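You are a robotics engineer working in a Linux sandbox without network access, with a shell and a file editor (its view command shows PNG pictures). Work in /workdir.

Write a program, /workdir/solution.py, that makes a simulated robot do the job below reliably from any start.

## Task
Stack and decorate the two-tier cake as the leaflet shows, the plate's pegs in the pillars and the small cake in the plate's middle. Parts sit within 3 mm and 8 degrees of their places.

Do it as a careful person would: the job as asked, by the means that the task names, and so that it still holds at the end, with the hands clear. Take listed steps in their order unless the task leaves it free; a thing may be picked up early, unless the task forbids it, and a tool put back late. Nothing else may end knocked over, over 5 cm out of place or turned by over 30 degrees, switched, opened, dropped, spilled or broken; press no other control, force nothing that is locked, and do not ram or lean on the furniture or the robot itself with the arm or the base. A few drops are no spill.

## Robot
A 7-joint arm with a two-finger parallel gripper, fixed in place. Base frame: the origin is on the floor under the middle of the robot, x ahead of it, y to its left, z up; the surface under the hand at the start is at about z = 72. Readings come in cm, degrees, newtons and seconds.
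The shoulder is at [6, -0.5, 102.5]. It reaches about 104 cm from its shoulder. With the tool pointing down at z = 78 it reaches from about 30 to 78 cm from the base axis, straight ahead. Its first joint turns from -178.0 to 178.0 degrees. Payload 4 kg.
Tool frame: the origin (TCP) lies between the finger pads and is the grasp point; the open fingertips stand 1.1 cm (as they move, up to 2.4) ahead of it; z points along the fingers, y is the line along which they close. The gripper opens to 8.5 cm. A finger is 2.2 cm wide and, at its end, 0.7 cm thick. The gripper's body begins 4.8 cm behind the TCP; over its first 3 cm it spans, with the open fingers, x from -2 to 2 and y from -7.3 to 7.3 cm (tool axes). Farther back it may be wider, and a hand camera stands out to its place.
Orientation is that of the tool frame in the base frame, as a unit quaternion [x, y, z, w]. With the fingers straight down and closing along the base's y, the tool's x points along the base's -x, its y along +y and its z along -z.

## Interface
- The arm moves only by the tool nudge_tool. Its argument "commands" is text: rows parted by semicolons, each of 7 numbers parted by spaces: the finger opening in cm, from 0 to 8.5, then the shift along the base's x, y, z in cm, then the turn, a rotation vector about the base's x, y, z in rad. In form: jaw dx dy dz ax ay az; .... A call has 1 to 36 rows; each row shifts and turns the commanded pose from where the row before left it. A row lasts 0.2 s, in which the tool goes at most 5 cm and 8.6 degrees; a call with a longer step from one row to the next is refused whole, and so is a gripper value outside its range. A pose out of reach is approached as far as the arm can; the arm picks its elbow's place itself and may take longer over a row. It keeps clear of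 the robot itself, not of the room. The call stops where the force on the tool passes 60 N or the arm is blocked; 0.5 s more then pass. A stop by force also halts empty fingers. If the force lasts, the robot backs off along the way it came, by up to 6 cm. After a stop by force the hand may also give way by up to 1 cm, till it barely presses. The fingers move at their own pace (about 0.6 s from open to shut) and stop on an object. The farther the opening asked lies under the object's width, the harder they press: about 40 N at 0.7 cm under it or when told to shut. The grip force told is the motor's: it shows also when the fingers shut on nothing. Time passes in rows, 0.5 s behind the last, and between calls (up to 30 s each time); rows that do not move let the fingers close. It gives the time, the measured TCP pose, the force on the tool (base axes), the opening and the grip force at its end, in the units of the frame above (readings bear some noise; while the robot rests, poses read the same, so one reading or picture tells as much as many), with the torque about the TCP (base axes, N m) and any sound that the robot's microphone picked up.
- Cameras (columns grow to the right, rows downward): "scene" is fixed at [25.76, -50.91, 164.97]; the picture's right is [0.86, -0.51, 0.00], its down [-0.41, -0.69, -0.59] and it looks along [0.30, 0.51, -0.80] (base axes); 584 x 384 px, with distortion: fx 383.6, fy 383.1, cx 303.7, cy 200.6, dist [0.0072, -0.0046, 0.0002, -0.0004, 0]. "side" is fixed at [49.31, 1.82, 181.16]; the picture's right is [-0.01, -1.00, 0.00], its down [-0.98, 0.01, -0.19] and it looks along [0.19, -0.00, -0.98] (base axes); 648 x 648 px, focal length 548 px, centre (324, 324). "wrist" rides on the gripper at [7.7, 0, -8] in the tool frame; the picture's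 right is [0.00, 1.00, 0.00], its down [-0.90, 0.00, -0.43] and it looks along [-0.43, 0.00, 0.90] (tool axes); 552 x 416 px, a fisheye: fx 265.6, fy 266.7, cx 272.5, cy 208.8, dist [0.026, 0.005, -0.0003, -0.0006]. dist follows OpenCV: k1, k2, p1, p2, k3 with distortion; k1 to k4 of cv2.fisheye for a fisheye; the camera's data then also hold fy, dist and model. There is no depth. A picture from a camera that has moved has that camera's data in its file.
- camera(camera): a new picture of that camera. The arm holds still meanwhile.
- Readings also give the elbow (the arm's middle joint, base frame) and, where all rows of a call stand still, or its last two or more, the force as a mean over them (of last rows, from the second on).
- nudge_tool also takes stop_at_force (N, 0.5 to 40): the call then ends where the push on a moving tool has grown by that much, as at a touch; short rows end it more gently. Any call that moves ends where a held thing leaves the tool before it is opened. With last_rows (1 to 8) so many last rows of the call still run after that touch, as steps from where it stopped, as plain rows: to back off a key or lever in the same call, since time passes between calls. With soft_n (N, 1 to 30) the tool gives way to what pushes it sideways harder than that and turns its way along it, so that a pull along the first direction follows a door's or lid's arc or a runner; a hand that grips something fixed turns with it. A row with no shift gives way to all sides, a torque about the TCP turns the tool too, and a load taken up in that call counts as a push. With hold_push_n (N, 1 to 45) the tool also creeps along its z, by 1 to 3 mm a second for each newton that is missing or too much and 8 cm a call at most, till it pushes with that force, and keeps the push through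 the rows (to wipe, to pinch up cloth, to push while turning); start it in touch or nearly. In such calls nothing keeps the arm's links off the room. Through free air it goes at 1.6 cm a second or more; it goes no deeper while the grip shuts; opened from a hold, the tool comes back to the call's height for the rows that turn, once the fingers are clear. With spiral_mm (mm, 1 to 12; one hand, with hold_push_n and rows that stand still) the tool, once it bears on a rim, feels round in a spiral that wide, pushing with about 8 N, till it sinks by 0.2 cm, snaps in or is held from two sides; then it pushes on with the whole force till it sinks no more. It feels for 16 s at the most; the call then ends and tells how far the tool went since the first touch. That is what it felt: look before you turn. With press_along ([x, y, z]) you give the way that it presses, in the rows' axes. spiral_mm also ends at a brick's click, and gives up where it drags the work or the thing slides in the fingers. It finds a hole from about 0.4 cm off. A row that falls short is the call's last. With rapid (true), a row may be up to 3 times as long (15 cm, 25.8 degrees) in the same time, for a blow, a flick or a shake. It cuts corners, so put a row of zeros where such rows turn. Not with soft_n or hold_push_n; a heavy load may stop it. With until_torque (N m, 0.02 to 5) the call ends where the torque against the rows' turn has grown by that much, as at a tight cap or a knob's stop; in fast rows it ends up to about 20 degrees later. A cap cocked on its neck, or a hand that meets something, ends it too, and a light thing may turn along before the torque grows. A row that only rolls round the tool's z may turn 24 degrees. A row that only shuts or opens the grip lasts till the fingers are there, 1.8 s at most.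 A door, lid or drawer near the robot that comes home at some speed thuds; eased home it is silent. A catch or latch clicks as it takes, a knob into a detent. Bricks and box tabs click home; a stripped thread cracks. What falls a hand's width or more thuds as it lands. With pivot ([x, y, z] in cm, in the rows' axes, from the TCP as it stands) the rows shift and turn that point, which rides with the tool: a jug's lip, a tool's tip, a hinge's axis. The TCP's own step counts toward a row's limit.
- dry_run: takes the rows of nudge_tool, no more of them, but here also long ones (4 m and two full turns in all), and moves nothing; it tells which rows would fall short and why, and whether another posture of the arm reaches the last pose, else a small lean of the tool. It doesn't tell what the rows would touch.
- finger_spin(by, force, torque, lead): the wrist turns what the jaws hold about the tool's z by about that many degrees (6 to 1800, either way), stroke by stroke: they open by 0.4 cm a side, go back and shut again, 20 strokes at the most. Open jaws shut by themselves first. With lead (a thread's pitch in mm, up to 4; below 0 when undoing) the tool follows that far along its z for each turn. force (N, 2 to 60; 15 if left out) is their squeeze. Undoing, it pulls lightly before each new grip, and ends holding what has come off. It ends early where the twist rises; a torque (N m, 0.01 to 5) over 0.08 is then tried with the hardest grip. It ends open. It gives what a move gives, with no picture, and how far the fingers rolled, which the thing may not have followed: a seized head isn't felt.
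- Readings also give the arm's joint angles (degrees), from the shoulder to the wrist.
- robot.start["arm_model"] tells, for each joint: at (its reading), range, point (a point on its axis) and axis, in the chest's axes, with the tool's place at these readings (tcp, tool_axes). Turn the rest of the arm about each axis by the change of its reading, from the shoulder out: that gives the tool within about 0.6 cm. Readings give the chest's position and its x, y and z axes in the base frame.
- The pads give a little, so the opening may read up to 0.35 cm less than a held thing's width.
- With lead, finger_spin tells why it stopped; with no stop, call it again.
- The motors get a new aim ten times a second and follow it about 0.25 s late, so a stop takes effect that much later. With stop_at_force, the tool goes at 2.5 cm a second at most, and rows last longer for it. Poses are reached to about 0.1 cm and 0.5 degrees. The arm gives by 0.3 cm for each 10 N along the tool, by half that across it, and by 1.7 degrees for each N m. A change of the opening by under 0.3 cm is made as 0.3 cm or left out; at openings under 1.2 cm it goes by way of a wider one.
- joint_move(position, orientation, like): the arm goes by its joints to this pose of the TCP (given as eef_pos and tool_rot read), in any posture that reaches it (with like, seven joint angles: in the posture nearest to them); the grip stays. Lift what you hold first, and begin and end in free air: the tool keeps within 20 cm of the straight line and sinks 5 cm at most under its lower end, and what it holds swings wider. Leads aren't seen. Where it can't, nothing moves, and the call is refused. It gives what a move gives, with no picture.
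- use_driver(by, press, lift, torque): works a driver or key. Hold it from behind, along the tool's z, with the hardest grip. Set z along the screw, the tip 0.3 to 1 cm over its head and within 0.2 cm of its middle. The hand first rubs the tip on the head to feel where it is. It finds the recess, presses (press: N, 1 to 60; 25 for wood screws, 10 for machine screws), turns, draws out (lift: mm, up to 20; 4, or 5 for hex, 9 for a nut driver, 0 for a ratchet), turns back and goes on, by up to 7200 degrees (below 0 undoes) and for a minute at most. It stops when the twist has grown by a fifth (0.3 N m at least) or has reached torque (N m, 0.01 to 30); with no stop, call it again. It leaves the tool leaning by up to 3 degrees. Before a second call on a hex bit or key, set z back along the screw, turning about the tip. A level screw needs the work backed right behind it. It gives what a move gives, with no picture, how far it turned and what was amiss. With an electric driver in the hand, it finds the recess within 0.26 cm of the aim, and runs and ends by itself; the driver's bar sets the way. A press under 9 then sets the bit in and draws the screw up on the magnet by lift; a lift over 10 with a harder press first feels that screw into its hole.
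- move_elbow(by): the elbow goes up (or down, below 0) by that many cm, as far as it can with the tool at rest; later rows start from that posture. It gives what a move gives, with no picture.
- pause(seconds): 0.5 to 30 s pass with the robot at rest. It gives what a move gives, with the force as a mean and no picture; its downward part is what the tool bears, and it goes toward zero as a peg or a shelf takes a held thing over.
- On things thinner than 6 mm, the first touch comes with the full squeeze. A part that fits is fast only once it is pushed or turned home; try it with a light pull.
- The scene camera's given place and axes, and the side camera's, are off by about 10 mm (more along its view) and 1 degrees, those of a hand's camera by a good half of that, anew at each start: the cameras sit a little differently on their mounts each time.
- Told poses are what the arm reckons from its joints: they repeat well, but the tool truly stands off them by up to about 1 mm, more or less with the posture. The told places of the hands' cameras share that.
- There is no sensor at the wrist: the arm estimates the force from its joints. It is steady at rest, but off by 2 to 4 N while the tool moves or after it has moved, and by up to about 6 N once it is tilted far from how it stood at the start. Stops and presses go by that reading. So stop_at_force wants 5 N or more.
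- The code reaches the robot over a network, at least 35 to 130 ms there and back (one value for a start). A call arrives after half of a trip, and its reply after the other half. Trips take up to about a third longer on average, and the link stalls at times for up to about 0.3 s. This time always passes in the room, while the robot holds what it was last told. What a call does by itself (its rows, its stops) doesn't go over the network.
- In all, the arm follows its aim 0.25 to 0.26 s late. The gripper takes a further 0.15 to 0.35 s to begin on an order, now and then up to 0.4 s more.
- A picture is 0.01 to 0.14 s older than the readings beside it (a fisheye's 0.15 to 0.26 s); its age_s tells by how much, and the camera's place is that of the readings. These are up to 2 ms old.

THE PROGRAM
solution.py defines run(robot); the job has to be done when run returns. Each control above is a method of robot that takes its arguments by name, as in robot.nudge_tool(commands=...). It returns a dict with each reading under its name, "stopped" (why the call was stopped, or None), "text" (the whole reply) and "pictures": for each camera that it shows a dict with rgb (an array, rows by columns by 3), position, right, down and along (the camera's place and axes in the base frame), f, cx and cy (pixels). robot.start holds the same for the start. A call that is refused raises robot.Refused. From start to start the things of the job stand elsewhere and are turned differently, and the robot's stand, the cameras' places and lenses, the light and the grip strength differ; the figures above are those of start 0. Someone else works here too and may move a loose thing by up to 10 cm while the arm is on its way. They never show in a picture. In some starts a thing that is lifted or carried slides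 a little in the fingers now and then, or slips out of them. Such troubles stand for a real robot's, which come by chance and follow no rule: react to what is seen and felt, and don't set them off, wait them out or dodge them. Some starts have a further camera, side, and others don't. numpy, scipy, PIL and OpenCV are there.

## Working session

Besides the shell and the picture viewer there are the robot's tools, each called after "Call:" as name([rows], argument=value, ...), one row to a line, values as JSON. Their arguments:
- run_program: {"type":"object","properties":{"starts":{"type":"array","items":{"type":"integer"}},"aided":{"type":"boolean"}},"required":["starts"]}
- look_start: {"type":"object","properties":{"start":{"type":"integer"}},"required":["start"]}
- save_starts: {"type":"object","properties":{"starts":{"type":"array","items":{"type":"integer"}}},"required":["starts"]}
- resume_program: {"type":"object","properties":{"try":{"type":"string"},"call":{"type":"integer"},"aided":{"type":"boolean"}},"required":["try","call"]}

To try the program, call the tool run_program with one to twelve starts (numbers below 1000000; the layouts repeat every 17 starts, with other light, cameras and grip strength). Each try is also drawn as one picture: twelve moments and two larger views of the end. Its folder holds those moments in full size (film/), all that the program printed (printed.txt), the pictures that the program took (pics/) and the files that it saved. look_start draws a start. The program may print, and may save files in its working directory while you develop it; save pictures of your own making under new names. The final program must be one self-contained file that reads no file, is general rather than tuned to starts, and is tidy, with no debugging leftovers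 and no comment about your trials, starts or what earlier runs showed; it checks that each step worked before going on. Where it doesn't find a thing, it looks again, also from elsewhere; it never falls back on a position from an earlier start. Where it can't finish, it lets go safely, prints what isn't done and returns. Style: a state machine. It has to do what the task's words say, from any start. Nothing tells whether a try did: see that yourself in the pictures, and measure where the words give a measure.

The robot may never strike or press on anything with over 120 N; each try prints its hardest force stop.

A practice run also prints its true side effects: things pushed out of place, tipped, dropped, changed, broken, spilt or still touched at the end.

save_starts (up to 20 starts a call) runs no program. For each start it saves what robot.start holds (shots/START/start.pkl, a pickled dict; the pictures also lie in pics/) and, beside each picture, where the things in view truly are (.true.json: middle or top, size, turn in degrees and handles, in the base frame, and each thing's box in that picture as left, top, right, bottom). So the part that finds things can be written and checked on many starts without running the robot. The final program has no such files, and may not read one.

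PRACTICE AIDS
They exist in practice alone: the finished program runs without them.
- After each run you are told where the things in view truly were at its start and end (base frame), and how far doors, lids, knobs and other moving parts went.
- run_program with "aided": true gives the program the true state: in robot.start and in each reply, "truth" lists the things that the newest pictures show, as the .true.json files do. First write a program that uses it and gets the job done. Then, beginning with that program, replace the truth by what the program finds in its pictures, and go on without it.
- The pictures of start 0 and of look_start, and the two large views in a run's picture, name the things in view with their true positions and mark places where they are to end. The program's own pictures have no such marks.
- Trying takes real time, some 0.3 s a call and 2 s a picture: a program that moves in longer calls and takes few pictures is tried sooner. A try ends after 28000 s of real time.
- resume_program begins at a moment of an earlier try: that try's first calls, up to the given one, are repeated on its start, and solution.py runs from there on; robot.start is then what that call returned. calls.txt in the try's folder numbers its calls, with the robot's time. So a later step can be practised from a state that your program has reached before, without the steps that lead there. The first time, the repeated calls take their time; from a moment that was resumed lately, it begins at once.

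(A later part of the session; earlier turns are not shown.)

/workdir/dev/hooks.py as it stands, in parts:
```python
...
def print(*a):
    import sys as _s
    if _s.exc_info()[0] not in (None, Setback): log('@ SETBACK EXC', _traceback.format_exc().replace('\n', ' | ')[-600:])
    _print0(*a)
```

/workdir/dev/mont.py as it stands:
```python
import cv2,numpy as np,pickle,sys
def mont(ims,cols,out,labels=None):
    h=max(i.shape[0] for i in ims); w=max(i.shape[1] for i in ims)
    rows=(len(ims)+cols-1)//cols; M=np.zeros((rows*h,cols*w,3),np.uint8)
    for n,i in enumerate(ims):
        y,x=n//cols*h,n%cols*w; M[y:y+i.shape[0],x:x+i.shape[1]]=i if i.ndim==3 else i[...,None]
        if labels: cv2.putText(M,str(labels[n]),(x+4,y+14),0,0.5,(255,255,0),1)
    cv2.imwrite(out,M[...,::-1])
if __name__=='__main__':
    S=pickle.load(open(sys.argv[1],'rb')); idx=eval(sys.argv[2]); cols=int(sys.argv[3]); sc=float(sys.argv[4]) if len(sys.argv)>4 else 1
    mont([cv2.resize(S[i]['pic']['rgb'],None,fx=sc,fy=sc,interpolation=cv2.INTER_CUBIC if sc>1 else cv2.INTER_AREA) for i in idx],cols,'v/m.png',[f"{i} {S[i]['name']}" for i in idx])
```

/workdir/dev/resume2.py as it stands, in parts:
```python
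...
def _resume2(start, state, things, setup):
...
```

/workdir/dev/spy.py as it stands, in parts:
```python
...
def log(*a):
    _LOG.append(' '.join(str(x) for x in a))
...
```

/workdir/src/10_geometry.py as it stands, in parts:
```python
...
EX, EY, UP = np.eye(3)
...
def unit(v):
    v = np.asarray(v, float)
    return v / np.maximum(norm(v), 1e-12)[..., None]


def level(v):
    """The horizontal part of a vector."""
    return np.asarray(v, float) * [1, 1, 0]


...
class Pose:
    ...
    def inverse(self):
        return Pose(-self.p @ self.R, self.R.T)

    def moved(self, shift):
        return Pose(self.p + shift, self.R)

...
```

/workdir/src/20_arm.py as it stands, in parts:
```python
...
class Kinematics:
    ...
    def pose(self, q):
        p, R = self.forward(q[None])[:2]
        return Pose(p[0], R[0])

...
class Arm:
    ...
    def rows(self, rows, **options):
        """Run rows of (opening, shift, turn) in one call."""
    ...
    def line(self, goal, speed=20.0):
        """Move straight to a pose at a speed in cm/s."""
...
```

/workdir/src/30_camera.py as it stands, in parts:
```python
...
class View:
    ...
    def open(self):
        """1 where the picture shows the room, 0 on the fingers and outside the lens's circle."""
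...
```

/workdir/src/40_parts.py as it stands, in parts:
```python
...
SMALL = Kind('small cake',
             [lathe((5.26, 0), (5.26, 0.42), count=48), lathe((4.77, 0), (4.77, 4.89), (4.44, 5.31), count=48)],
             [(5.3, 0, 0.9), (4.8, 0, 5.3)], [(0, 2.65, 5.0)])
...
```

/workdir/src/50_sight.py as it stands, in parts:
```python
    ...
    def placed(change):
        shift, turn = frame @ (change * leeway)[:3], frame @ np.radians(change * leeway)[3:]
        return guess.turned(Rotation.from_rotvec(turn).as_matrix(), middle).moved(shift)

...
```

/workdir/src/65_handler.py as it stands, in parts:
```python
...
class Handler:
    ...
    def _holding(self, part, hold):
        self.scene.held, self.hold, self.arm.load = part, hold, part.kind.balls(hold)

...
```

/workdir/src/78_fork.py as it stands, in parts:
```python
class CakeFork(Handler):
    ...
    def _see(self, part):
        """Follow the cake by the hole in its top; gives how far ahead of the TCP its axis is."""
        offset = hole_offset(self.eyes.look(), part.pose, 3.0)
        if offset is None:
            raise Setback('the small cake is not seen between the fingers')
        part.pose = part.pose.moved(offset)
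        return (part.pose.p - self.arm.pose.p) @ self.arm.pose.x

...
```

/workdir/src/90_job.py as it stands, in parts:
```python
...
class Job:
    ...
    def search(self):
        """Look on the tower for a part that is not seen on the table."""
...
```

```bash
cd /workdir && cat src/78_fork.py src/90_job.py
```

```text
class CakeFork(Handler):
    """Handles the small cake, which is soft and a little wider than the open jaws.

    The open fingers, pointing down, push it like a fork and slide up to its widest place when a holder stops it.
    Where they stick, they squeeze it lightly and move on while it recovers.
    """
    HEIGHT = 3.6                            # of the TCP over the cake's foot
    TOUCH, DEEP = 3.15, 0.5                 # from the TCP to the cake's axis
    STOP = 6.5                              # from a holder to the axis of the cake that touches it
    SQUEEZE = (8.2, 7.9)
    PLAY = 0.05                             # how far the plate yields to a push
    PUSH_GAP, PUSH_REACH = 3.0, 4.45        # the opening for a small push; from the fingers to the cake's axis then
    # The fingers' dip in such a push, and where they touch: how high on the cake and how far behind their tips.
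    PUSHES = ((85, 2.2, 0), (70, 2.2, 0), (100, 4.9, 1.2), (112, 4.9, 1.0))

    def _tool(self, foot, azimuth, behind, lean=0):
        return Pose(foot + self.HEIGHT * UP - behind * heading(azimuth),
                    axes(heading(azimuth, 90 + lean), heading(azimuth)))

    def _see(self, part):
        """Follow the cake by the hole in its top; gives how far ahead of the TCP its axis is."""
        offset = hole_offset(self.eyes.look(), part.pose, 3.0)
        if offset is None:
            raise Setback('the small cake is not seen between the fingers')
        part.pose = part.pose.moved(offset)
        return (part.pose.p - self.arm.pose.p) @ self.arm.pose.x

    def _lane(self, part):
        """The best way to push the cake to a holder: the tool's track and the loose parts on it."""
        scene, lanes, hand, cake = self.scene, [], hand_balls(JAW_OPEN), SMALL.solids(part.pose)
        foot = level(part.middle) + BOARD_TOP * UP
        others = [other for other in scene.parts if not other.placed and other is not part]
        entries = list(itertools.product((0, 7, -7, 14, -14, 28, -28), (5.0, 4.3), (0, 12, 24, 32)))
        for holder in scene.holders:
            azimuth = azimuth_of(holder.pose.p - foot)
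            stop = holder.pose.p - self.STOP * heading(azimuth)
            touch, end = self._tool(stop, azimuth, self.TOUCH), self._tool(stop, azimuth, self.DEEP)
            starts = [self._tool(foot, azimuth + turn, behind, lean) for turn, behind, lean in entries]
            tracks = [[backed(start, back) for back in (7, 3, 1.5, 0)] + [touch, end.moved(1.5 * end.x), backed(end, 8)]
                      for start in starts]
            fixed = scene.things(part, holder, *others)
            costs = self.arm.rate(tracks, scene.room() + fixed, hand, 0.1, 1.2)
            for index in np.flatnonzero(np.isfinite(costs)):
                (turn, behind, lean), beside = entries[index], hand_clearance(cake, tracks[index][:4], hand).min()
                costs[index] += (abs(turn) + lean) / 15 + 5 - behind + 2 * self._repeats(starts[index], 3)
                costs[index] += 5 * max(0.3 - beside, 0) if beside > -0.1 else np.inf
            for index in cheapest(costs, 1):
                swept = [starts[index].towards(touch, share) for share in np.linspace(0, 1, 16)] + [end]
                cakes = [Pose(point) for point in np.linspace(foot, stop, 16)[1:]]

                def room(solids):
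                    return min(hand_clearance(solids, swept, hand).min(),
                               hand_clearance(solids, cakes, SMALL.balls(Pose())).min())

                if room(fixed) > 0:
                    blockers = [other for other in others if room(other.kind.solids(other.pose)) < 0.4]
                    lever = abs(np.cross(stop - scene.large.pose.p, end.x)[2])  # with which the push turns the board
                    cost = costs[index] + (norm(stop - foot) + lever) / 15 + 3 * len(blockers)
                    lanes.append((cost, tracks[index], blockers))
        if not lanes:
            raise Setback('the small cake cannot be pushed to a holder')
        return min(lanes, key=lambda lane: lane[0])[1:]

    def blockers(self, part):
        return self._lane(part)[1]

    def _stroke(self, shift):
        """Squeeze the cake, then open the fingers and move them at once."""
        for opening in (*self.SQUEEZE, 7.6):
            self.arm.set_jaw(opening)
        self.arm.rows([(JAW_OPEN, shift, np.zeros(3))])

    def take(self, part, to_place):
        arm, scene = self.arm, self.scene
        views = self.eyes.locate(part)
        track, blockers = self._lane(part)
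        if blockers:
            raise Setback('something lies in the way of the small cake')
        arm.set_jaw(JAW_OPEN)
        arm.travel(track, scene.solids())
        self._confirm_still_there(part, views)
        start, touch = track[3:5]
        way, stop = touch.x, level(touch(self.TOUCH * EX)) + BOARD_TOP * UP
        self.tried.append(start)
        arm.line(backed(start, 3.5), 8)
        if arm.feel(start, 2.5, 8):
            raise Setback('the hand met something beside the small cake')
        arm.line(touch, 3)
        part.pose = Pose(stop)
        self._get_round(part, stop, way)
        for opening in self.SQUEEZE:
            arm.set_jaw(opening)
        scene.move_board(way * max((part.pose.p - stop) @ way, 0))
        self.resting, arm.way_out = False, arm.pose.moved(6 * UP)
        arm.line(arm.pose.moved(3 * UP), 2.5)
        arm.line(arm.way_out, 6)

    def _get_round(self, part, stop, way):
        """Work the fingers up to the middle of the cake that stands against a holder."""
        arm = self.arm
        arm.way_out = arm.pose.moved(7 * UP - 2 * way)
        ahead = self._see(part)
        self._holding(part, arm.pose.inverse() * part.pose)
        self.resting, arm.way_out = True, None
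        for _ in range(14):
            slid = (part.pose.p - stop) @ way
            if ahead < self.DEEP + 0.15 or slid > 2:
                break
            step = min(0.7, ahead - self.DEEP + 0.1) * way + (part.pose.p - arm.pose.p) @ arm.pose.y * arm.pose.y / 2
            if slid > 0.4:
                self._stroke(step)
            else:
                arm.line(arm.aim.moved(step), 1.3)
            ahead = self._see(part)
        arm.line(arm.aim.moved(-0.5 * way), 1.3)
        if self._see(part) > self.DEEP + 0.6:
            raise Setback('the fingers do not get round the small cake')
        self._holding(part, arm.pose.inverse() * part.pose)

    def holds(self):
        self.arm.rest()
        return self.arm.squeeze > 1 or hole_offset(self.eyes.look(), self.arm.pose * self.hold, 0.8) is not None

    def measure(self):
        if not self.holds():
            raise Setback('the small cake has slipped out')
        part = self.scene.held
        part.pose = self.arm.pose * self.hold
        self._see(part)
        self._holding(part, self.arm.pose.inverse() * part.pose)

    def _carry(self, feet):
        """Carry the cake over the easiest of some places; gives that place, or None if none can be reached."""
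        arm, scene, part = self.arm, self.scene, self.scene.held
        tools = [Pose(foot - R @ self.hold.p, R) for foot in feet
                 for R in (axes(-UP, heading(azimuth)) for azimuth in range(0, 360, 15))]
        tracks = [[tool.moved(3 * UP), tool, tool.moved(-6 * tool.x)] for tool in tools]
        costs = arm.rate(tracks, scene.solids(part), hand_balls(JAW_OPEN), 0.5, 1.5)
        index = arm.glide_to_best(tracks, costs + [norm(arm.pose.turn_to(tool)) for tool in tools], scene.solids())
        return None if index is None else tools[index](self.hold.p)

    def _set_down(self, foot):
        arm, R = self.arm, self.arm.aim.R
        self.measure()
        arm.line(Pose(foot - R @ self.hold.p - 0.1 * UP, R), 1.5)
        self.scene.held.pose, self.resting, arm.way_out = Pose(foot), True, None

    def put(self):
        foot = self._carry([self.scene.seats(SMALL)[0].p])
        if foot is None or self._tower_has_moved(self.eyes.look()):
            return False
        self._set_down(foot)
        self.scene.held.placed = True
        return True

    def park(self):
        foot = self._carry(self.scene.free_spots(4))
        if foot is None:
            raise Setback('the small cake cannot be set down')
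        self._set_down(foot)

    def let_go(self):
        arm, part = self.arm, self.scene.held
        home = self.scene.seats(SMALL)[0].p if part.placed else part.pose.p - 1.5 * arm.pose.x
        way = unit(level(arm.pose.x))
        arm.set_jaw(JAW_OPEN)
        for _ in range(10):
            try:
                if self._see(part) > self.TOUCH:
                    break
            except Setback:
                break
            arm.line(arm.aim.moved(np.clip((home - part.pose.p) @ way + 0.5, 0, 3) * way), 1.5)
            self._stroke(-3 * way)
        else:
            raise Setback('the fingers do not come off the small cake')
        self.forget()
        arm.way_out = arm.aim.moved(-2 * way + 4 * UP)
        arm.line(arm.way_out.moved(-4 * UP), 3)
        arm.line(arm.way_out, 8)

    def check(self, part):
        try:
            self.eyes.measure_top_tier()
        except Setback:
            part.placed = False
            raise
        return True

    def centre(self):
        """Push the cake, with all that is on it, till it stands in the middle of the plate."""
        part, further = self.scene.placed(SMALL)[0], 0.0
        miss = self.eyes.measure_top_tier()
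        for _ in range(6):
            if norm(miss) < (0.17 if self.scene.placed(HEART) else 0.11):
                return
            way = unit(miss)
            goal = part.pose.p + miss + self.PLAY * way
            self._push(goal + further * way, azimuth_of(way))
            miss = self.eyes.measure_top_tier()
            further = np.clip(further + 0.7 * (goal - part.pose.p) @ way, -0.2, 0.3)
        if norm(miss) > 0.2:
            raise Setback('the small cake is not in the middle of the plate')

    def _push(self, goal, azimuth):
        """Push the cake to a place with the sides of the fingertips."""
        arm, solids, way = self.arm, self.scene.solids(), heading(azimuth)
        cake = self.scene.placed(SMALL)[0]
        back = (norm(goal - cake.pose.p) + 1) * way
        ways = list(itertools.product((PAD_HALF_WIDTH, -PAD_HALF_WIDTH), self.PUSHES))
        tools = [Pose(goal + height * UP - self.PUSH_REACH * way, axes(heading(azimuth, dip), edge * way))
                 * Pose((-edge, 0, behind - fingertip(self.PUSH_GAP))) for edge, (dip, height, behind) in ways]
        tracks = [[tool.moved(5 * UP - 2 * way - back), tool.moved(-back), tool] for tool in tools]
        arm.set_jaw(self.PUSH_GAP)
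        costs = arm.rate(tracks, self.scene.solids(cake), hand_balls(self.PUSH_GAP), 0.5, 1.5)
        costs += [push[2] for _, push in ways]
        over, start, end = tracks[arm.travel_to_best(tracks, costs, solids)]
        arm.line(start, 6)
        arm.creep([end.moved(-0.4 * way), end], (0, 0, fingertip(self.PUSH_GAP)), 1, 12)
        arm.line(start, 3)
        arm.line(over, 8)
        self.scene.move_top_tier(goal - cake.pose.p)


# ---------------------------------------------------------------------- the job

class Job:
    """The state machine: each state does its work and gives the next state, or None at the end."""
    ORDER = (ROSE, PILLAR, PLATE, SMALL, WREATH, HEART)
    PATIENCE = 15       # setbacks without progress after which the job is given up
    MOST_STEPS = 300

    def __init__(self, robot):
        self.troubles = (Setback, robot.Refused, ValueError, cv2.error)     # the last two: a fit is left without data
        self.arm, self.scene = Arm(robot), Scene()
        self.eyes = Eyes(self.arm, self.scene)
        tools = self.arm, self.scene, self.eyes
        self.handlers = dict.fromkeys(self.ORDER, Pincher(*tools))
        self.handlers.update({PLATE: PlateTongs(*tools), SMALL: CakeFork(*tools)})
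        self.part, self.to_place = None, True       # the part at hand, and whether it goes to its place or aside
        self.centred = True                         # nothing has touched the small cake since it was centred
        self.setbacks = self.attempts = 0

    @property
    def handler(self):
        return self.handlers[self.part.kind]

    def missing(self):
        """The kinds of parts that are not all placed, in the leaflet's order."""
        return [kind for kind in self.ORDER if len(self.scene.placed(kind)) < self.scene.WANTED[kind]]

    def run(self):
        state = self.survey
        for step in itertools.count():
            if step > self.MOST_STEPS or self.setbacks >= self.PATIENCE:
                state = self.finish
            try:
                state = state()
            except self.troubles as trouble:
                print(f'Setback: {trouble}.')
                self.setbacks += 1
                state = self.recover
            if state is None:
                return

    def survey(self):
        """Look over the table, a second time from other places if a part is not found."""
        self.eyes.survey()
        if any(map(self.scene.lacks, self.ORDER)):
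            self.eyes.survey()
        return self.search if any(map(self.scene.lacks, self.missing()[:1])) else self.choose

    def choose(self):
        """Choose the next part by the leaflet, or one that is in its way."""
        if not self.centred and self.setbacks < 4:
            return self.centre
        if not self.missing():
            return self.finish
        kind = self.missing()[0]
        if not self.scene.loose(kind):
            return self.search
        part = self.handlers[kind].easiest(self.scene.loose(kind))
        blockers = self.handlers[kind].blockers(part)
        self.part, self.to_place = (blockers[0], False) if blockers else (part, True)
        return self.take

    def search(self):
        """Look on the tower for a part that is not seen on the table."""
        kind = self.missing()[0]
        part = self.eyes.find_on_tower(kind)
        if part:
            self.scene.parts.append(part)
            self.centred &= kind is not SMALL
        elif not self.scene.loose(kind):
            raise Setback(f'no {kind.name} is seen')
        return self.choose

    def take(self):
        self.attempts = 0
        self.handler.take(self.part, self.to_place)
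        return self.measure

    def measure(self):
        """Find how the part sits in the hand."""
        self.attempts += 1
        self.handler.measure()
        return self.put if self.to_place else self.park

    def put(self):
        self.centred &= not self.scene.placed(PLATE)
        return self.release if self.handler.put() else self.park

    def park(self):
        """Lay the part aside, to take it anew later."""
        self.setbacks += self.to_place
        self.handler.park()
        return self.release

    def release(self):
        self.handler.let_go()
        return self.check if self.part.placed else self.survey

    def check(self):
        if not self.handler.check(self.part):
            print(f'Setback: the {self.part.kind.name} does not sit in its place.')
            self.setbacks += 3
            return self.choose
        self.setbacks = 0
        return self.survey if self.part.kind is SMALL else self.choose

    def centre(self):
        self.handlers[SMALL].centre()
        self.centred = True
        return self.choose

    def recover(self):
        """Get the hand into free air; then go on with the part if it is still held, else look again."""
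        if self.scene.held and self.handler.resting:
            return self.release
        self.arm.withdraw()
        if self.scene.held:
            if self.handler.holds():
                return self.measure if self.attempts < self.handler.ATTEMPTS else self.park
            self.handler.forget()
        return self.survey

    def finish(self):
        """Set down what may still be held, get the hand clear and tell what is left undone."""
        for step in (self.arm.withdraw, self._set_down, self._lower_and_open, self._stand_clear):
            try:
                step()
            except self.troubles as trouble:
                print(f'Setback: {trouble}.')
        left = [kind.name for kind in self.missing()] + ['centring the small cake'] * (not self.centred)
        print('Not done: ' + ', '.join(left) + '.' if left else 'The cake is stacked and decorated.')

    def _set_down(self):
        if self.scene.held:
            if not self.handler.resting:
                self.handler.park()
            self.handler.let_go()

    def _lower_and_open(self):
        if self.scene.held:
            if not self.handler.resting:
                self.arm.feel(self.arm.aim.moved(-30 * UP), 2.5, 6)
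            self.arm.set_jaw(self.arm.gap + 1.5)
            self.handler.forget()

    def _stand_clear(self):
        if self.scene.large:
            self.eyes.look_at(self.scene.large.top + 14 * UP, 22)


def run(robot):
    Job(robot).run()
```

```bash
cd /workdir && printf 'def run(robot):\n    print("nothing")\n' > solution.py && ls | head -50 && ls -d */ | head; sed -n 556,622p $(ls -d */045_start101 | head -1)/calls.txt | cut -c1-170
```

```text
__pycache__
dev
pics
runs
shots
solution.py
src
start0
v
__pycache__/
dev/
pics/
runs/
shots/
src/
start0/
v/
556 818.5 s camera
557 821.3 s nudge_tool
558 822.9 s nudge_tool
559 824.0 s pause
560 824.0 s camera
561 825.2 s nudge_tool
562 826.9 s nudge_tool
563 828.4 s nudge_tool
564 829.3 s nudge_tool
565 830.6 s nudge_tool
566 831.6 s pause
567 831.7 s camera
568 834.3 s nudge_tool
569 836.2 s nudge_tool
570 838.0 s nudge_tool
571 839.5 s nudge_tool
572 840.8 s nudge_tool
573 841.9 s pause
574 842.0 s camera
575 844.6 s nudge_tool
576 845.6 s nudge_tool
577 846.5 s nudge_tool
578 848.4 s nudge_tool
579 849.7 s nudge_tool
580 850.8 s pause
581 850.9 s camera
582 853.5 s nudge_tool
583 855.4 s nudge_tool
584 857.4 s nudge_tool
585 859.2 s nudge_tool
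586 860.5 s nudge_tool
587 861.6 s pause
588 861.6 s camera
589 863.4 s nudge_tool
590 865.2 s nudge_tool
591 867.0 s nudge_tool
592 867.8 s nudge_tool
593 869.0 s nudge_tool
594 870.1 s pause
595 870.2 s camera
596 872.8 s nudge_tool
597 874.2 s nudge_tool
598 875.8 s nudge_tool
599 877.6 s nudge_tool
600 878.9 s nudge_tool
601 880.0 s pause
602 880.0 s camera
603 882.4 s nudge_tool
604 883.4 s nudge_tool
605 884.4 s nudge_tool
606 885.4 s nudge_tool
607 886.6 s nudge_tool
608 887.7 s pause
609 887.8 s camera
610 889.2 s nudge_tool
611 890.4 s nudge_tool
612 891.8 s joint_move
613 893.4 s joint_move
614 894.5 s joint_move
615 895.3 s nudge_tool
616 896.4 s pause
617 896.4 s camera
618 897.6 s joint_move
619 905.0 s joint_move
620 906.5 s joint_move
621 907.2 s nudge_tool
622 908.3 s pause
```

Call:
resume_program(try="045_start101", call=617)

```text
start 101: the program ran to its end; ended at 896 s after 0 calls; force stops 0; side effects: cake upper broken; picture: runs/049_start101/film.png
truly, at the start (base frame, cm): large iced cake middle [50.8, -10.6, 76.8], turned -91.0 degrees; cake pillar middle [51.4, 14.4, 74.1], turned 147.0 degrees; cake pillar middle [53.6, 22.8, 74.0], turned 175.0 degrees; cake pillar middle [59.2, 11.0, 74.1], turned 125.0 degrees; cake pillar middle [57.8, 22.2, 74.1], turned -8.0 degrees; sugar rose middle [58.3, -25.3, 75.3], turned 58.0 degrees; separator plate middle [39.8, 9.4, 73.7], turned 83.0 degrees; small iced cake middle [46.4, -39.4, 75.6], turned -55.0 degrees; sugar wreath middle [62.6, -43.8, 73.6], turned -52.0 degrees; heart topper middle [50.2, -29.7, 73.7], turned -92.0 degrees; green prep board middle [52.3, -10.6, 73.6], turned -91.0 degrees
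truly, at the end (base frame, cm): large iced cake middle [50.9, -10.4, 76.8], turned -91.0 degrees; cake pillar middle [54.2, -13.9, 82.7], turned 111.0 degrees; cake pillar middle [47.4, -13.8, 82.7], turned 141.0 degrees; separator plate middle [50.8, -10.5, 86.4], turned 89.0 degrees; small iced cake middle [50.7, -11.7, 89.8], turned -56.0 degrees; sugar wreath middle [62.7, -43.7, 73.6], turned -52.0 degrees; heart topper middle [49.9, 16.5, 73.7], turned 90.0 degrees; green prep board middle [52.4, -10.4, 73.6], turned -91.0 degrees; pasta roller crank middle [85.3, -34.5, 92.8], turned to -0.0 degrees (shut 0.0, open 360.0); two-tier cake leaflet middle [87.7, 0.2, 100.6], turned -83.0 degrees
truly, parts that move: pasta roller crank turns from 0 (shut) to 360 (open) degrees: -0 at the start, -0 to -0 on the way, -0 at the end
nothing
```

```bash
cd /workdir && ls runs/045_start101 runs/048_start101; awk '$4=="camera"{k++; if($1>=530 && $1<=617) print $1, k}' runs/045_start101/calls.txt | tr '\n' ';'; cat /tmp/sq2.py; cat dev/pm.py | head -30
```

```text
runs/045_start101:
calls.txt
film
film.png
pics
printed.txt
solution.py

runs/048_start101:
calls.txt
film
film.png
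log.txt
notes.pkl
pics
printed.txt
solution.py
trace.pkl
530 80;537 81;553 82;556 83;560 84;567 85;574 86;581 87;588 88;595 89;602 90;609 91;617 92;import pickle,sys
run,a,b=sys.argv[1],int(sys.argv[2]),int(sys.argv[3])
T=pickle.load(open(f'/workdir/runs/{run}/trace.pkl','rb')); t=0
for i in range(a,min(b,len(T))):
    n,k,r=T[i]
    if n=='camera' or not isinstance(r,dict): continue
    c=k.get('commands',''); rows=c.split(';'); f=[float(x) for x in rows[0].split()] if c else []
    print(i,n[:5],f'{f[0]:.1f} x{len(rows)} {sum(x*x for x in f[1:4])**.5*len(rows):.1f}' if f else '',f"dt {r['t']-t:.1f} gap {r['finger_gap']}/{r['gripper_force']} F {r['contact_force']}",'LEFT' if r['stopped'] else ''); t=r['t']
import sys,glob,cv2,json; sys.path.insert(0,'/workdir/dev')
from mont import mont
def pics(run): return sorted(glob.glob(f'/workdir/runs/{run}/pics/*_wrist.png'),key=lambda f:int(f.split('/')[-1].split('_')[0]))
if __name__=='__main__':
    F=pics(sys.argv[1]); num=lambda f:int(f.split('/')[-1].split('_')[0])
    if len(sys.argv)==2:
        for i,f in enumerate(F):
            j=json.load(open(f[:-3]+'json')); print(i,num(f),[round(x,1) for x in j['position']],end=' | ')
    else:
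        idx=[i for i in eval(sys.argv[2]) if i<len(F)]; sc=float(sys.argv[4])
        mont([cv2.resize(cv2.imread(F[i])[...,::-1],None,fx=sc,fy=sc,interpolation=cv2.INTER_AREA) for i in idx],int(sys.argv[3]),'/workdir/v/m.png',[f'{i} #{num(F[i])}' for i in idx])
```

```bash
cd /workdir && python3 dev/pm.py 045_start101 "range(83,92)" 3 0.7; python3 /tmp/sq2.py 048_start101 0 60
```

```text
0 start  dt 0.0 gap 8.5/0.0 F [0.0, 0.0, 0.0] 
1 pause  dt 825.1 gap 8.54/0.1 F [-0.2, 2.4, -0.7] 
2 nudge 8.5 x1 0.0 dt 0.8 gap 8.54/0.1 F [-0.2, 2.4, -0.6] 
3 pause  dt 1.1 gap 8.54/0.2 F [-0.2, 2.4, -0.6] 
5 nudge 8.5 x3 0.9 dt 1.2 gap 8.54/0.0 F [-0.8, -0.2, 0.2] 
6 nudge 8.2 x1 0.0 dt 1.9 gap 8.31/1.9 F [-0.3, 2.2, -3.2] LEFT
7 nudge 7.9 x1 0.0 dt 1.8 gap 8.11/14.9 F [-0.5, 1.0, -2.0] LEFT
8 nudge 7.6 x1 0.0 dt 0.7 gap 7.49/29.0 F [-1.4, 1.0, 2.8] 
9 nudge 8.5 x1 3.0 dt 1.3 gap 8.5/0.0 F [-0.2, 1.5, -1.7] 
10 pause  dt 1.1 gap 8.54/0.4 F [0.0, 1.5, -1.7] 
12 nudge 8.5 x4 1.0 dt 1.5 gap 8.54/0.4 F [-1.7, 0.2, -1.1] 
13 nudge 8.2 x1 0.0 dt 1.7 gap 8.27/1.5 F [-0.2, 1.1, -2.0] LEFT
14 nudge 7.9 x1 0.0 dt 1.1 gap 7.8/3.3 F [-0.7, 1.0, 1.0] 
15 nudge 7.6 x1 0.0 dt 1.8 gap 7.92/18.7 F [-0.6, 0.9, -1.6] LEFT
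16 nudge 8.5 x1 3.0 dt 1.3 gap 8.5/0.0 F [-2.8, 1.1, 0.2] 
17 pause  dt 1.1 gap 8.5/0.0 F [-2.8, 1.2, 0.2] 
19 nudge 8.5 x4 2.0 dt 1.4 gap 8.5/0.1 F [-1.9, -0.3, -0.2] 
20 nudge 8.5 x3 4.0 dt 1.2 gap 8.5/0.1 F [-2.2, 0.6, -2.6] 
```

View /workdir/v/m.png

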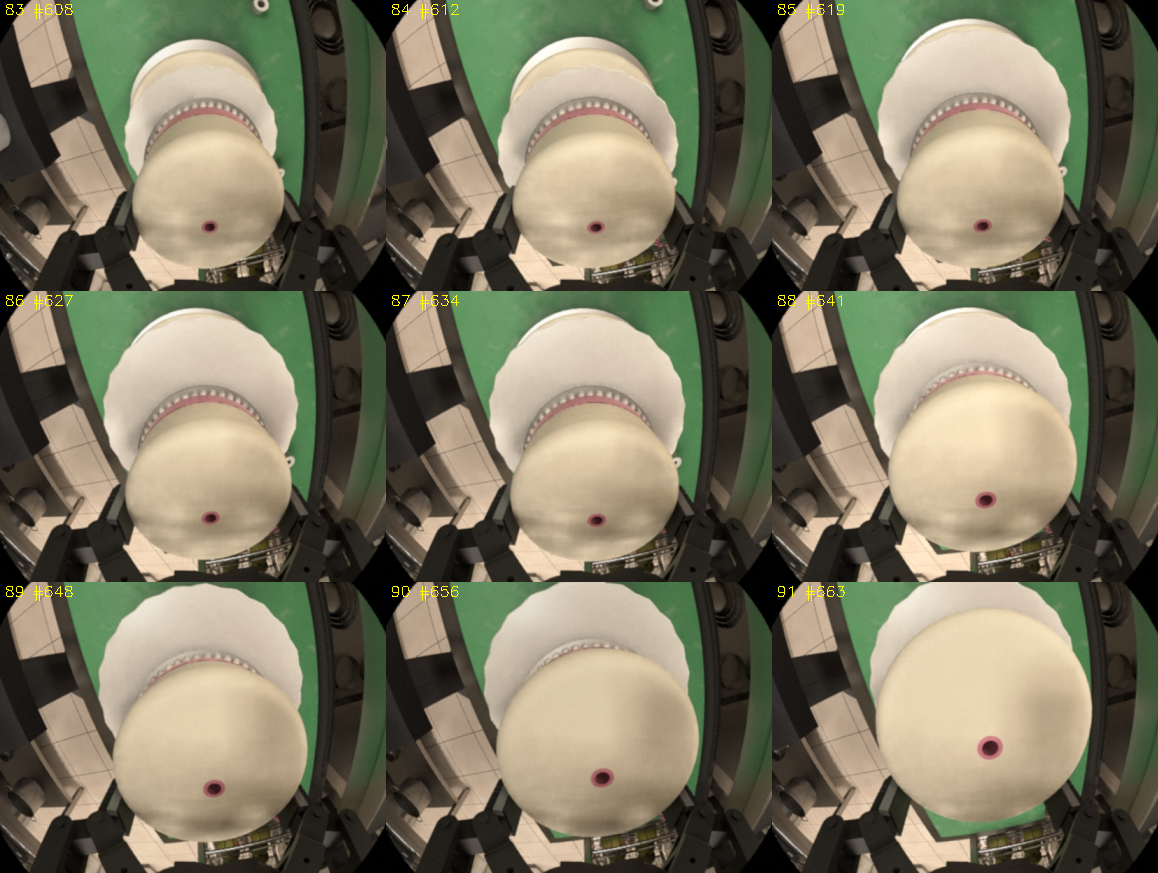

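```bash
cd /workdir && cat dev/build.sh dev/resume2.py; cat /tmp/args.py; cat dev/spy.py 2>/dev/null | head -80; ls dev
```

```text
#!/bin/sh
cd /workdir && cat src/*.py dev/spy.py dev/hooks.py "$@" > solution.py && python3 -m py_compile solution.py && wc -l solution.py


# ---- development: go on from a hand-made state
def _resume2(start, state, things, setup):
    first = _pickle.load(open(f'/workdir/shots/{start}/start.pkl', 'rb')); first = _pack(first)
    board, corr = _pickle.load(open(f'/workdir/dev/state{state}.pkl', 'rb')); init = Job.__init__
    def begin(job, robot):
        now = robot.pause(seconds=0.5); robot.start = first; robot.trace[0] = ('start', {}, first)
        init(job, robot); job.arm._read(now); job.arm.aim = job.arm.pose; job.arm.jaw = min(now['finger_gap'], 8.5)
        sc = job.scene; sc.set_board(Pose(*board)); globals()['steel_edge'] = lambda v, m, o, n: [(19.7,43.9),(21,41.5),(22.4,43.1),(19.9,44),(19.7,43.8),(19.7,40.2),(21.2,42.8),(19.7,43.1),(20.3,43.3),(19.7,44.4),(20.4,41.6),(19.7,43.4),(19.7,40.2),(20.4,41.5),(19.7,41),(19.7,44.3),(21.6,41.2)][start % 17][int(n > 30)]; sc.furnish(None); sc.unseen = []
        x, y, yaw, upto = things; top = upright((x, y, BOARD_TOP), yaw)
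        sc.large = Part(LARGE, top, True); sc.parts = [sc.large]
        for kind in Job.ORDER[:upto]:
            for _ in range(sc.WANTED[kind]): sc.parts.append(Part(kind, sc.seats(kind)[0], True))
        cam = job.eyes.camera; cam.correction = Pose(*corr); cam.doubt = 0.25
        robot.notes.append(('cal', *corr)); log('@ calibrated before')
        def once(): del job.survey; return setup(job)
        job.survey = once
    Job.__init__ = begin
def _setup(job):
    part = job.part = job.scene.placed(SMALL)[0]; h = job.handler; job.arm.jaw = 7.9
    h._holding(part, job.arm.pose.inverse() * part.pose); h.resting = True
    h.let_go(); return None
_resume2(101, 101, (50.9, -10.45, -1, 4), _setup)


# ---- development recorder
import pickle as _pickle, traceback as _traceback, time as _time, builtins as _builtins
np.set_printoptions(precision=2, suppress=True, linewidth=200)
_LOG = []
def log(*a):
    _LOG.append(' '.join(str(x) for x in a))
def print(*a):
    log('PRINT', *a); _builtins.print(*a)
def _pack(reply):
    r = {k: v for k, v in reply.items() if k not in ('text', 'pictures')}
    r['pictures'] = {n: {**p, 'rgb': cv2.imencode('.png', p['rgb'])[1]} for n, p in (reply.get('pictures') or {}).items()}
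    return r
class _Spy:
    def __init__(s, robot):
        s._r = robot; s.start = robot.start; s.Refused = robot.Refused
        s.trace = [('start', {}, _pack(robot.start))]; s.truth = robot.start.get('truth'); s.npic = 0; s.notes = []
    def __getattr__(s, name):
        def call(**kw):
            if len(s.trace) > 4000: raise RuntimeError('call budget')
            try:
                reply = getattr(s._r, name)(**kw)
            except s.Refused as e:
                s.trace.append((name, kw, str(e))); log(f'  #{len(s.trace)-1} {name} REFUSED {e}'); raise
            s.trace.append((name, kw, _pack(reply)))
            n = len(s.trace) - 1
            if name == 'camera':
                s.truth = reply.get('truth'); log(f'  #{n} camera {s.npic}'); s.npic += 1
            elif name != 'pause':
                log(f'  #{n} {name[:5]} t={reply["t"]} p={reply["eef_pos"]} gap={reply["finger_gap"]}/{reply["gripper_force"]} F={reply["contact_force"]}', reply['stopped'] or '')
            return reply
        return call
_run = run
def run(robot):
    spy = _SPY[0] = _Spy(robot); t0 = _time.process_time()
    try:
        _run(spy)
    except Exception:
        log(_traceback.format_exc()); _builtins.print(_traceback.format_exc()[-600:])
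    finally:
        log('cpu', _time.process_time() - t0, 'calls', len(spy.trace), 'pics', spy.npic)
        open('log.txt', 'w').write('\n'.join(_LOG) + '\n')
        _pickle.dump(spy.trace, open('trace.pkl', 'wb')); _pickle.dump(spy.notes, open('notes.pkl', 'wb'))
build.sh
cache0.pkl
cache1.pkl
cache10.pkl
cache11.pkl
cache12.pkl
cache13.pkl
cache14.pkl
cache15.pkl
cache16.pkl
cache2.pkl
cache3.pkl
cache4.pkl
cache5.pkl
cache6.pkl
cache7.pkl
cache8.pkl
cache9.pkl
cal.pkl
cal2.pkl
cam.py
collect.py
ds.py
e1.py
ed.py
fault1.py
final.sh
hearts.pkl
hearts2.pkl
hooks.py
lay.py
lay2.py
lg.sh
lib0.py
mk_h2.py
mk_heart.py
mk_plate.py
mk_plates.py
mont.py
pc.py
plates.pkl
plates2.pkl
plates3.pkl
pm.py
pv.py
res.sh
resume.py
resume2.py
rp.py
sb.sh
solution_045.py
spy.py
st.py
state101.pkl
state102.pkl
state104.pkl
state108.pkl
t1.py
t2.py
t_cal.py
t_cal2.py
t_drift.py
t_fit.py
t_h2.py
t_heart.py
t_kin.py
t_lane.py
t_plan.py
t_plan2.py
t_plate.py
t_plate2.py
t_plate3.py
t_plate4.py
t_ring.py
t_rose.py
t_search.py
t_shape.py
t_still.py
tr.py
truth17.pkl
world0.pkl
world1.pkl
world10.pkl
world11.pkl
world12.pkl
world13.pkl
world14.pkl
world15.pkl
world16.pkl
world2.pkl
world3.pkl
world4.pkl
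world5.pkl
world6.pkl
world7.pkl
world8.pkl
world9.pkl
```

```bash
cd /workdir && cat > /tmp/args.py <<'E'
def _setup(job):
    part = job.part = job.scene.placed(SMALL)[0]; h = job.handler; arm = job.arm; arm.jaw = 8.5
    h._holding(part, arm.pose.inverse() * part.pose); h.resting = True
    way = unit(level(arm.pose.x)); y = arm.pose.y; Z = np.zeros(3)
    a = h._see(part); home = part.pose.p.copy()
    def rep(t):
        a = h._see(part); print(t, 'ahead %.2f' % a, 'cake %.2f %.2f' % ((part.pose.p - home) @ way, (part.pose.p - home) @ y), 'F', arm.force, 'gap', arm.gap, arm.squeeze, arm.stopped, 'z %.2f' % arm.pose.p[2])
    def back_home(): arm.line(arm.aim.moved((home - part.pose.p) @ way * way), 1.5); rep('  home')
    rep('start')
    arm.line(arm.aim.moved(-0.6 * way), 1); rep('plain'); back_home()
    def wig(amp, n, back, down=0, steps=1):
        pat = [1] * steps + ([-1] * 2 * steps + [1] * 2 * steps) * n + [-1] * steps
        arm.rows([(8.5, (-back * way - down * UP) / len(pat), s * math.radians(amp / steps) * y) for s in pat])
    wig(8, 4, 0.6); rep('wig 8'); back_home()
    wig(16, 3, 0.6, 0, 2); rep('wig 16'); back_home()
    arm.line(arm.aim.moved(-0.4 * way - 0.6 * UP), 1); rep('down'); back_home()
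    wig(8, 4, 0.6, 0.3); rep('wig 8 down'); back_home()
    return None
_resume2(101, 101, (50.9, -10.45, -1, 4), _setup)
E
sh dev/build.sh dev/resume2.py /tmp/args.py
```

```text
2526 solution.py
```

Call:
resume_program(try="045_start101", call=560)

```text
start 101: the program ran to its end; ended at 861 s after 35 calls; force stops 0; side effects: cake upper is still touched; picture: runs/050_start101/film.png
truly, at the start (base frame, cm): large iced cake middle [50.8, -10.6, 76.8], turned -91.0 degrees; cake pillar middle [51.4, 14.4, 74.1], turned 147.0 degrees; cake pillar middle [53.6, 22.8, 74.0], turned 175.0 degrees; cake pillar middle [59.2, 11.0, 74.1], turned 125.0 degrees; cake pillar middle [57.8, 22.2, 74.1], turned -8.0 degrees; sugar rose middle [58.3, -25.3, 75.3], turned 58.0 degrees; separator plate middle [39.8, 9.4, 73.7], turned 83.0 degrees; small iced cake middle [46.4, -39.4, 75.6], turned -55.0 degrees; sugar wreath middle [62.6, -43.8, 73.6], turned -52.0 degrees; heart topper middle [50.2, -29.7, 73.7], turned -92.0 degrees; green prep board middle [52.3, -10.6, 73.6], turned -91.0 degrees
truly, at the end (base frame, cm): large iced cake middle [50.9, -10.4, 76.8], turned -91.0 degrees; cake pillar middle [54.2, -13.9, 82.7], turned 110.0 degrees; cake pillar middle [47.5, -13.7, 82.7], turned 141.0 degrees; separator plate middle [51.0, -10.4, 86.4], turned 89.0 degrees; small iced cake middle [50.7, -10.8, 89.8], turned -58.0 degrees; sugar wreath middle [62.7, -43.7, 73.6], turned -52.0 degrees; heart topper middle [49.9, 16.5, 73.7], turned 90.0 degrees; green prep board middle [52.4, -10.4, 73.6], turned -91.0 degrees; two-tier cake leaflet middle [87.7, 0.2, 100.6], turned -83.0 degrees; pasta roller crank middle [85.3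, -34.5, 92.8], turned to -0.0 degrees (shut 0.0, open 360.0)
truly, parts that move: pasta roller crank turns from 0 (shut) to 360 (open) degrees: -0 at the start, -0 to -0 on the way, -0 at the end
start ahead 0.54 cake -0.00 0.00 F [-0.2  2.4 -0.6] gap 8.54 0.3 None z 90.66
plain ahead 0.63 cake -0.45 -0.02 F [-0.4  3.7  1.2] gap 8.54 0.3 None z 90.55
  home ahead 0.50 cake -0.18 -0.04 F [-1.   1.6 -0.8] gap 8.54 0.4 None z 90.51
wig 8 ahead 0.58 cake -0.71 -0.03 F [-2.3  1.2 -2.1] gap 8.54 0.3 None z 90.47
  home ahead 0.48 cake -0.08 -0.06 F [-2.4  1.  -2. ] gap 8.54 0.5 None z 90.46
wig 16 ahead 0.94 cake -0.23 -0.25 F [-1.4  0.6 -1.4] gap 8.54 0.4 None z 90.49
  home ahead 0.93 cake -0.03 -0.16 F [-1.8  0.3 -1.6] gap 8.54 0.3 None z 90.48
down ahead 1.11 cake -0.13 -0.17 F [-1.8  1.5  2.3] gap 8.54 0.0 None z 90.05
  home ahead 1.07 cake -0.13 -0.17 F [-1.5  0.7  0.6] gap 8.54 0.6 None z 89.97
wig 8 down ahead 1.20 cake -0.61 -0.28 F [-0.8  0.2 -0.9] gap 8.5 0.6 None z 89.53
  home ahead 1.21 cake 0.02 -0.25 F [-0.3  0.2 -2.4] gap 8.54 0.0 None z 89.52
```

```bash
cd /workdir && cat > /tmp/args.py <<'E'
def _setup(job):
    part = job.part = job.scene.placed(SMALL)[0]; h = job.handler; arm = job.arm; arm.jaw = 8.5
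    h._holding(part, arm.pose.inverse() * part.pose); h.resting = True
    way = unit(level(arm.pose.x)); y = arm.pose.y; Z = np.zeros(3)
    a = h._see(part); home = part.pose.p.copy()
    def rep(t):
        a = h._see(part); print(t, 'ahead %.2f' % a, 'cake %.2f %.2f' % ((part.pose.p - home) @ way, (part.pose.p - home) @ y), 'F', arm.force, 'gap', arm.gap, arm.squeeze, arm.stopped, 'z %.2f' % arm.pose.p[2]); return a
    def wig(amp, n, back, down=0, steps=1):
        pat = [1] * steps + ([-1] * 2 * steps + [1] * 2 * steps) * n + [-1] * steps
        arm.rows([(8.5, (-back * way - down * UP) / len(pat), s * math.radians(amp / steps) * y) for s in pat])
    for i in range(8):
        wig(24, 2, 0.8 + (part.pose.p - home) @ way, 0.1, 3)
        if rep('wig 24') > 3.2: break
    return None
_resume2(101, 101, (50.9, -10.45, -1, 4), _setup)
E
sh dev/build.sh dev/resume2.py /tmp/args.py
```

```text
2522 solution.py
```

Call:
resume_program(try="045_start101", call=560)

```text
start 101: the program ran to its end; ended at 858 s after 15 calls; force stops 0; side effects: none; picture: runs/051_start101/film.png
truly, at the start (base frame, cm): large iced cake middle [50.8, -10.6, 76.8], turned -91.0 degrees; cake pillar middle [51.4, 14.4, 74.1], turned 147.0 degrees; cake pillar middle [53.6, 22.8, 74.0], turned 175.0 degrees; cake pillar middle [59.2, 11.0, 74.1], turned 125.0 degrees; cake pillar middle [57.8, 22.2, 74.1], turned -8.0 degrees; sugar rose middle [58.3, -25.3, 75.3], turned 58.0 degrees; separator plate middle [39.8, 9.4, 73.7], turned 83.0 degrees; small iced cake middle [46.4, -39.4, 75.6], turned -55.0 degrees; sugar wreath middle [62.6, -43.8, 73.6], turned -52.0 degrees; heart topper middle [50.2, -29.7, 73.7], turned -92.0 degrees; green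 prep board middle [52.3, -10.6, 73.6], turned -91.0 degrees
truly, at the end (base frame, cm): large iced cake middle [50.9, -10.5, 76.8], turned -91.0 degrees; cake pillar middle [54.3, -13.9, 82.7], turned 110.0 degrees; cake pillar middle [47.5, -13.8, 82.7], turned 141.0 degrees; separator plate middle [50.9, -10.4, 86.4], turned 89.0 degrees; small iced cake middle [51.2, -10.1, 89.8], turned -51.0 degrees; sugar wreath middle [62.7, -43.7, 73.6], turned -52.0 degrees; heart topper middle [49.9, 16.5, 73.7], turned 90.0 degrees; green prep board middle [52.4, -10.4, 73.6], turned -91.0 degrees; two-tier cake leaflet middle [87.7, 0.2, 100.6], turned -83.0 degrees; pasta roller crank middle [85.3, -34.5, 92.8], turned to -0.0 degrees (shut 0.0, open 360.0)
truly, parts that move: pasta roller crank turns from 0 (shut) to 360 (open) degrees: -0 at the start, -0 to -0 on the way, -0 at the end
wig 24 ahead 1.15 cake -0.35 -0.03 F [-1.9 -1.5  0.8] gap 8.54 0.1 None z 90.52
wig 24 ahead 1.56 cake -0.23 0.03 F [ 0.2  2.  -0.7] gap 8.54 0.8 None z 90.56
wig 24 ahead 2.19 cake -0.14 0.17 F [-2.6  0.9  0.8] gap 8.54 1.0 None z 90.58
wig 24 ahead 3.69 cake 0.67 0.10 F [-1.2 -0.3 -1.3] gap 8.5 0.1 None z 90.48
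```

```bash
cd /workdir && cat > /tmp/sq3.py <<'E'
import pickle,glob,re
for f in sorted(glob.glob('/workdir/runs/0[34]*/log.txt')):
    L=open(f).read().split('\n')
    g=[(float(m.group(1)),float(m.group(2)),'left' in l) for l in L for m in [re.search(r'gap=([\d.]+)/([\d.]+)',l)] if m]
    s=[(a,b,c) for a,b,c in g if 7.7<a<8.4 and b>0.8]
    if len(s)>8:
        import numpy as np
        b=np.array([x[1] for x in s]); print(f.split('/')[-2], len(s), 'med %.1f p90 %.1f max %.1f'%(np.median(b),np.percentile(b,90),b.max()), 'stops',sum(x[2] for x in s))
E
python3 /tmp/sq3.py
```

```text
030_start14 31 med 4.1 p90 5.7 max 7.8 stops 0
032_start4 37 med 3.6 p90 6.6 max 7.2 stops 0
034_start1 25 med 3.2 p90 8.1 max 14.3 stops 2
034_start2 27 med 4.6 p90 6.2 max 18.3 stops 4
034_start3 35 med 3.7 p90 5.9 max 6.4 stops 0
034_start5 46 med 5.0 p90 6.5 max 19.4 stops 1
034_start6 28 med 3.1 p90 5.2 max 6.2 stops 1
036_start10 30 med 5.5 p90 7.2 max 10.5 stops 1
036_start11 33 med 4.0 p90 6.7 max 7.9 stops 0
036_start7 38 med 3.0 p90 5.0 max 10.1 stops 1
036_start8 31 med 4.3 p90 7.1 max 10.0 stops 0
036_start9 37 med 3.7 p90 6.3 max 20.3 stops 0
039_start0 26 med 4.0 p90 5.1 max 7.4 stops 0
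039_start13 31 med 3.2 p90 6.2 max 6.7 stops 0
039_start15 35 med 3.8 p90 6.7 max 8.5 stops 0
039_start16 27 med 4.5 p90 9.6 max 17.2 stops 3
040_start12 27 med 2.3 p90 4.1 max 6.7 stops 3
040_start39 50 med 4.2 p90 7.9 max 13.9 stops 2
040_start41 38 med 3.8 p90 6.7 max 8.2 stops 0
040_start9 31 med 3.3 p90 6.8 max 8.3 stops 0
041_start47 29 med 2.4 p90 6.7 max 10.9 stops 8
042_start51 27 med 4.6 p90 5.9 max 8.4 stops 0
042_start52 31 med 3.6 p90 7.4 max 22.9 stops 3
042_start53 40 med 5.0 p90 7.5 max 8.9 stops 0
042_start54 31 med 3.0 p90 5.2 max 6.8 stops 0
042_start55 41 med 4.3 p90 7.9 max 8.0 stops 1
042_start56 52 med 3.8 p90 6.2 max 7.6 stops 0
042_start57 30 med 3.2 p90 6.0 max 7.1 stops 0
042_start58 37 med 3.6 p90 6.1 max 7.6 stops 0
044_start60 33 med 4.0 p90 7.1 max 8.1 stops 0
044_start61 40 med 5.0 p90 8.1 max 8.9 stops 1
044_start62 32 med 3.8 p90 6.0 max 8.2 stops 1
044_start63 26 med 3.2 p90 7.7 max 23.0 stops 2
044_start64 26 med 3.0 p90 5.8 max 8.5 stops 0
044_start65 39 med 5.1 p90 7.2 max 12.6 stops 0
044_start66 42 med 3.9 p90 7.3 max 7.9 stops 0
044_start67 27 med 2.7 p90 7.1 max 14.0 stops 5
044_start76 42 med 2.6 p90 7.2 max 9.9 stops 16
```

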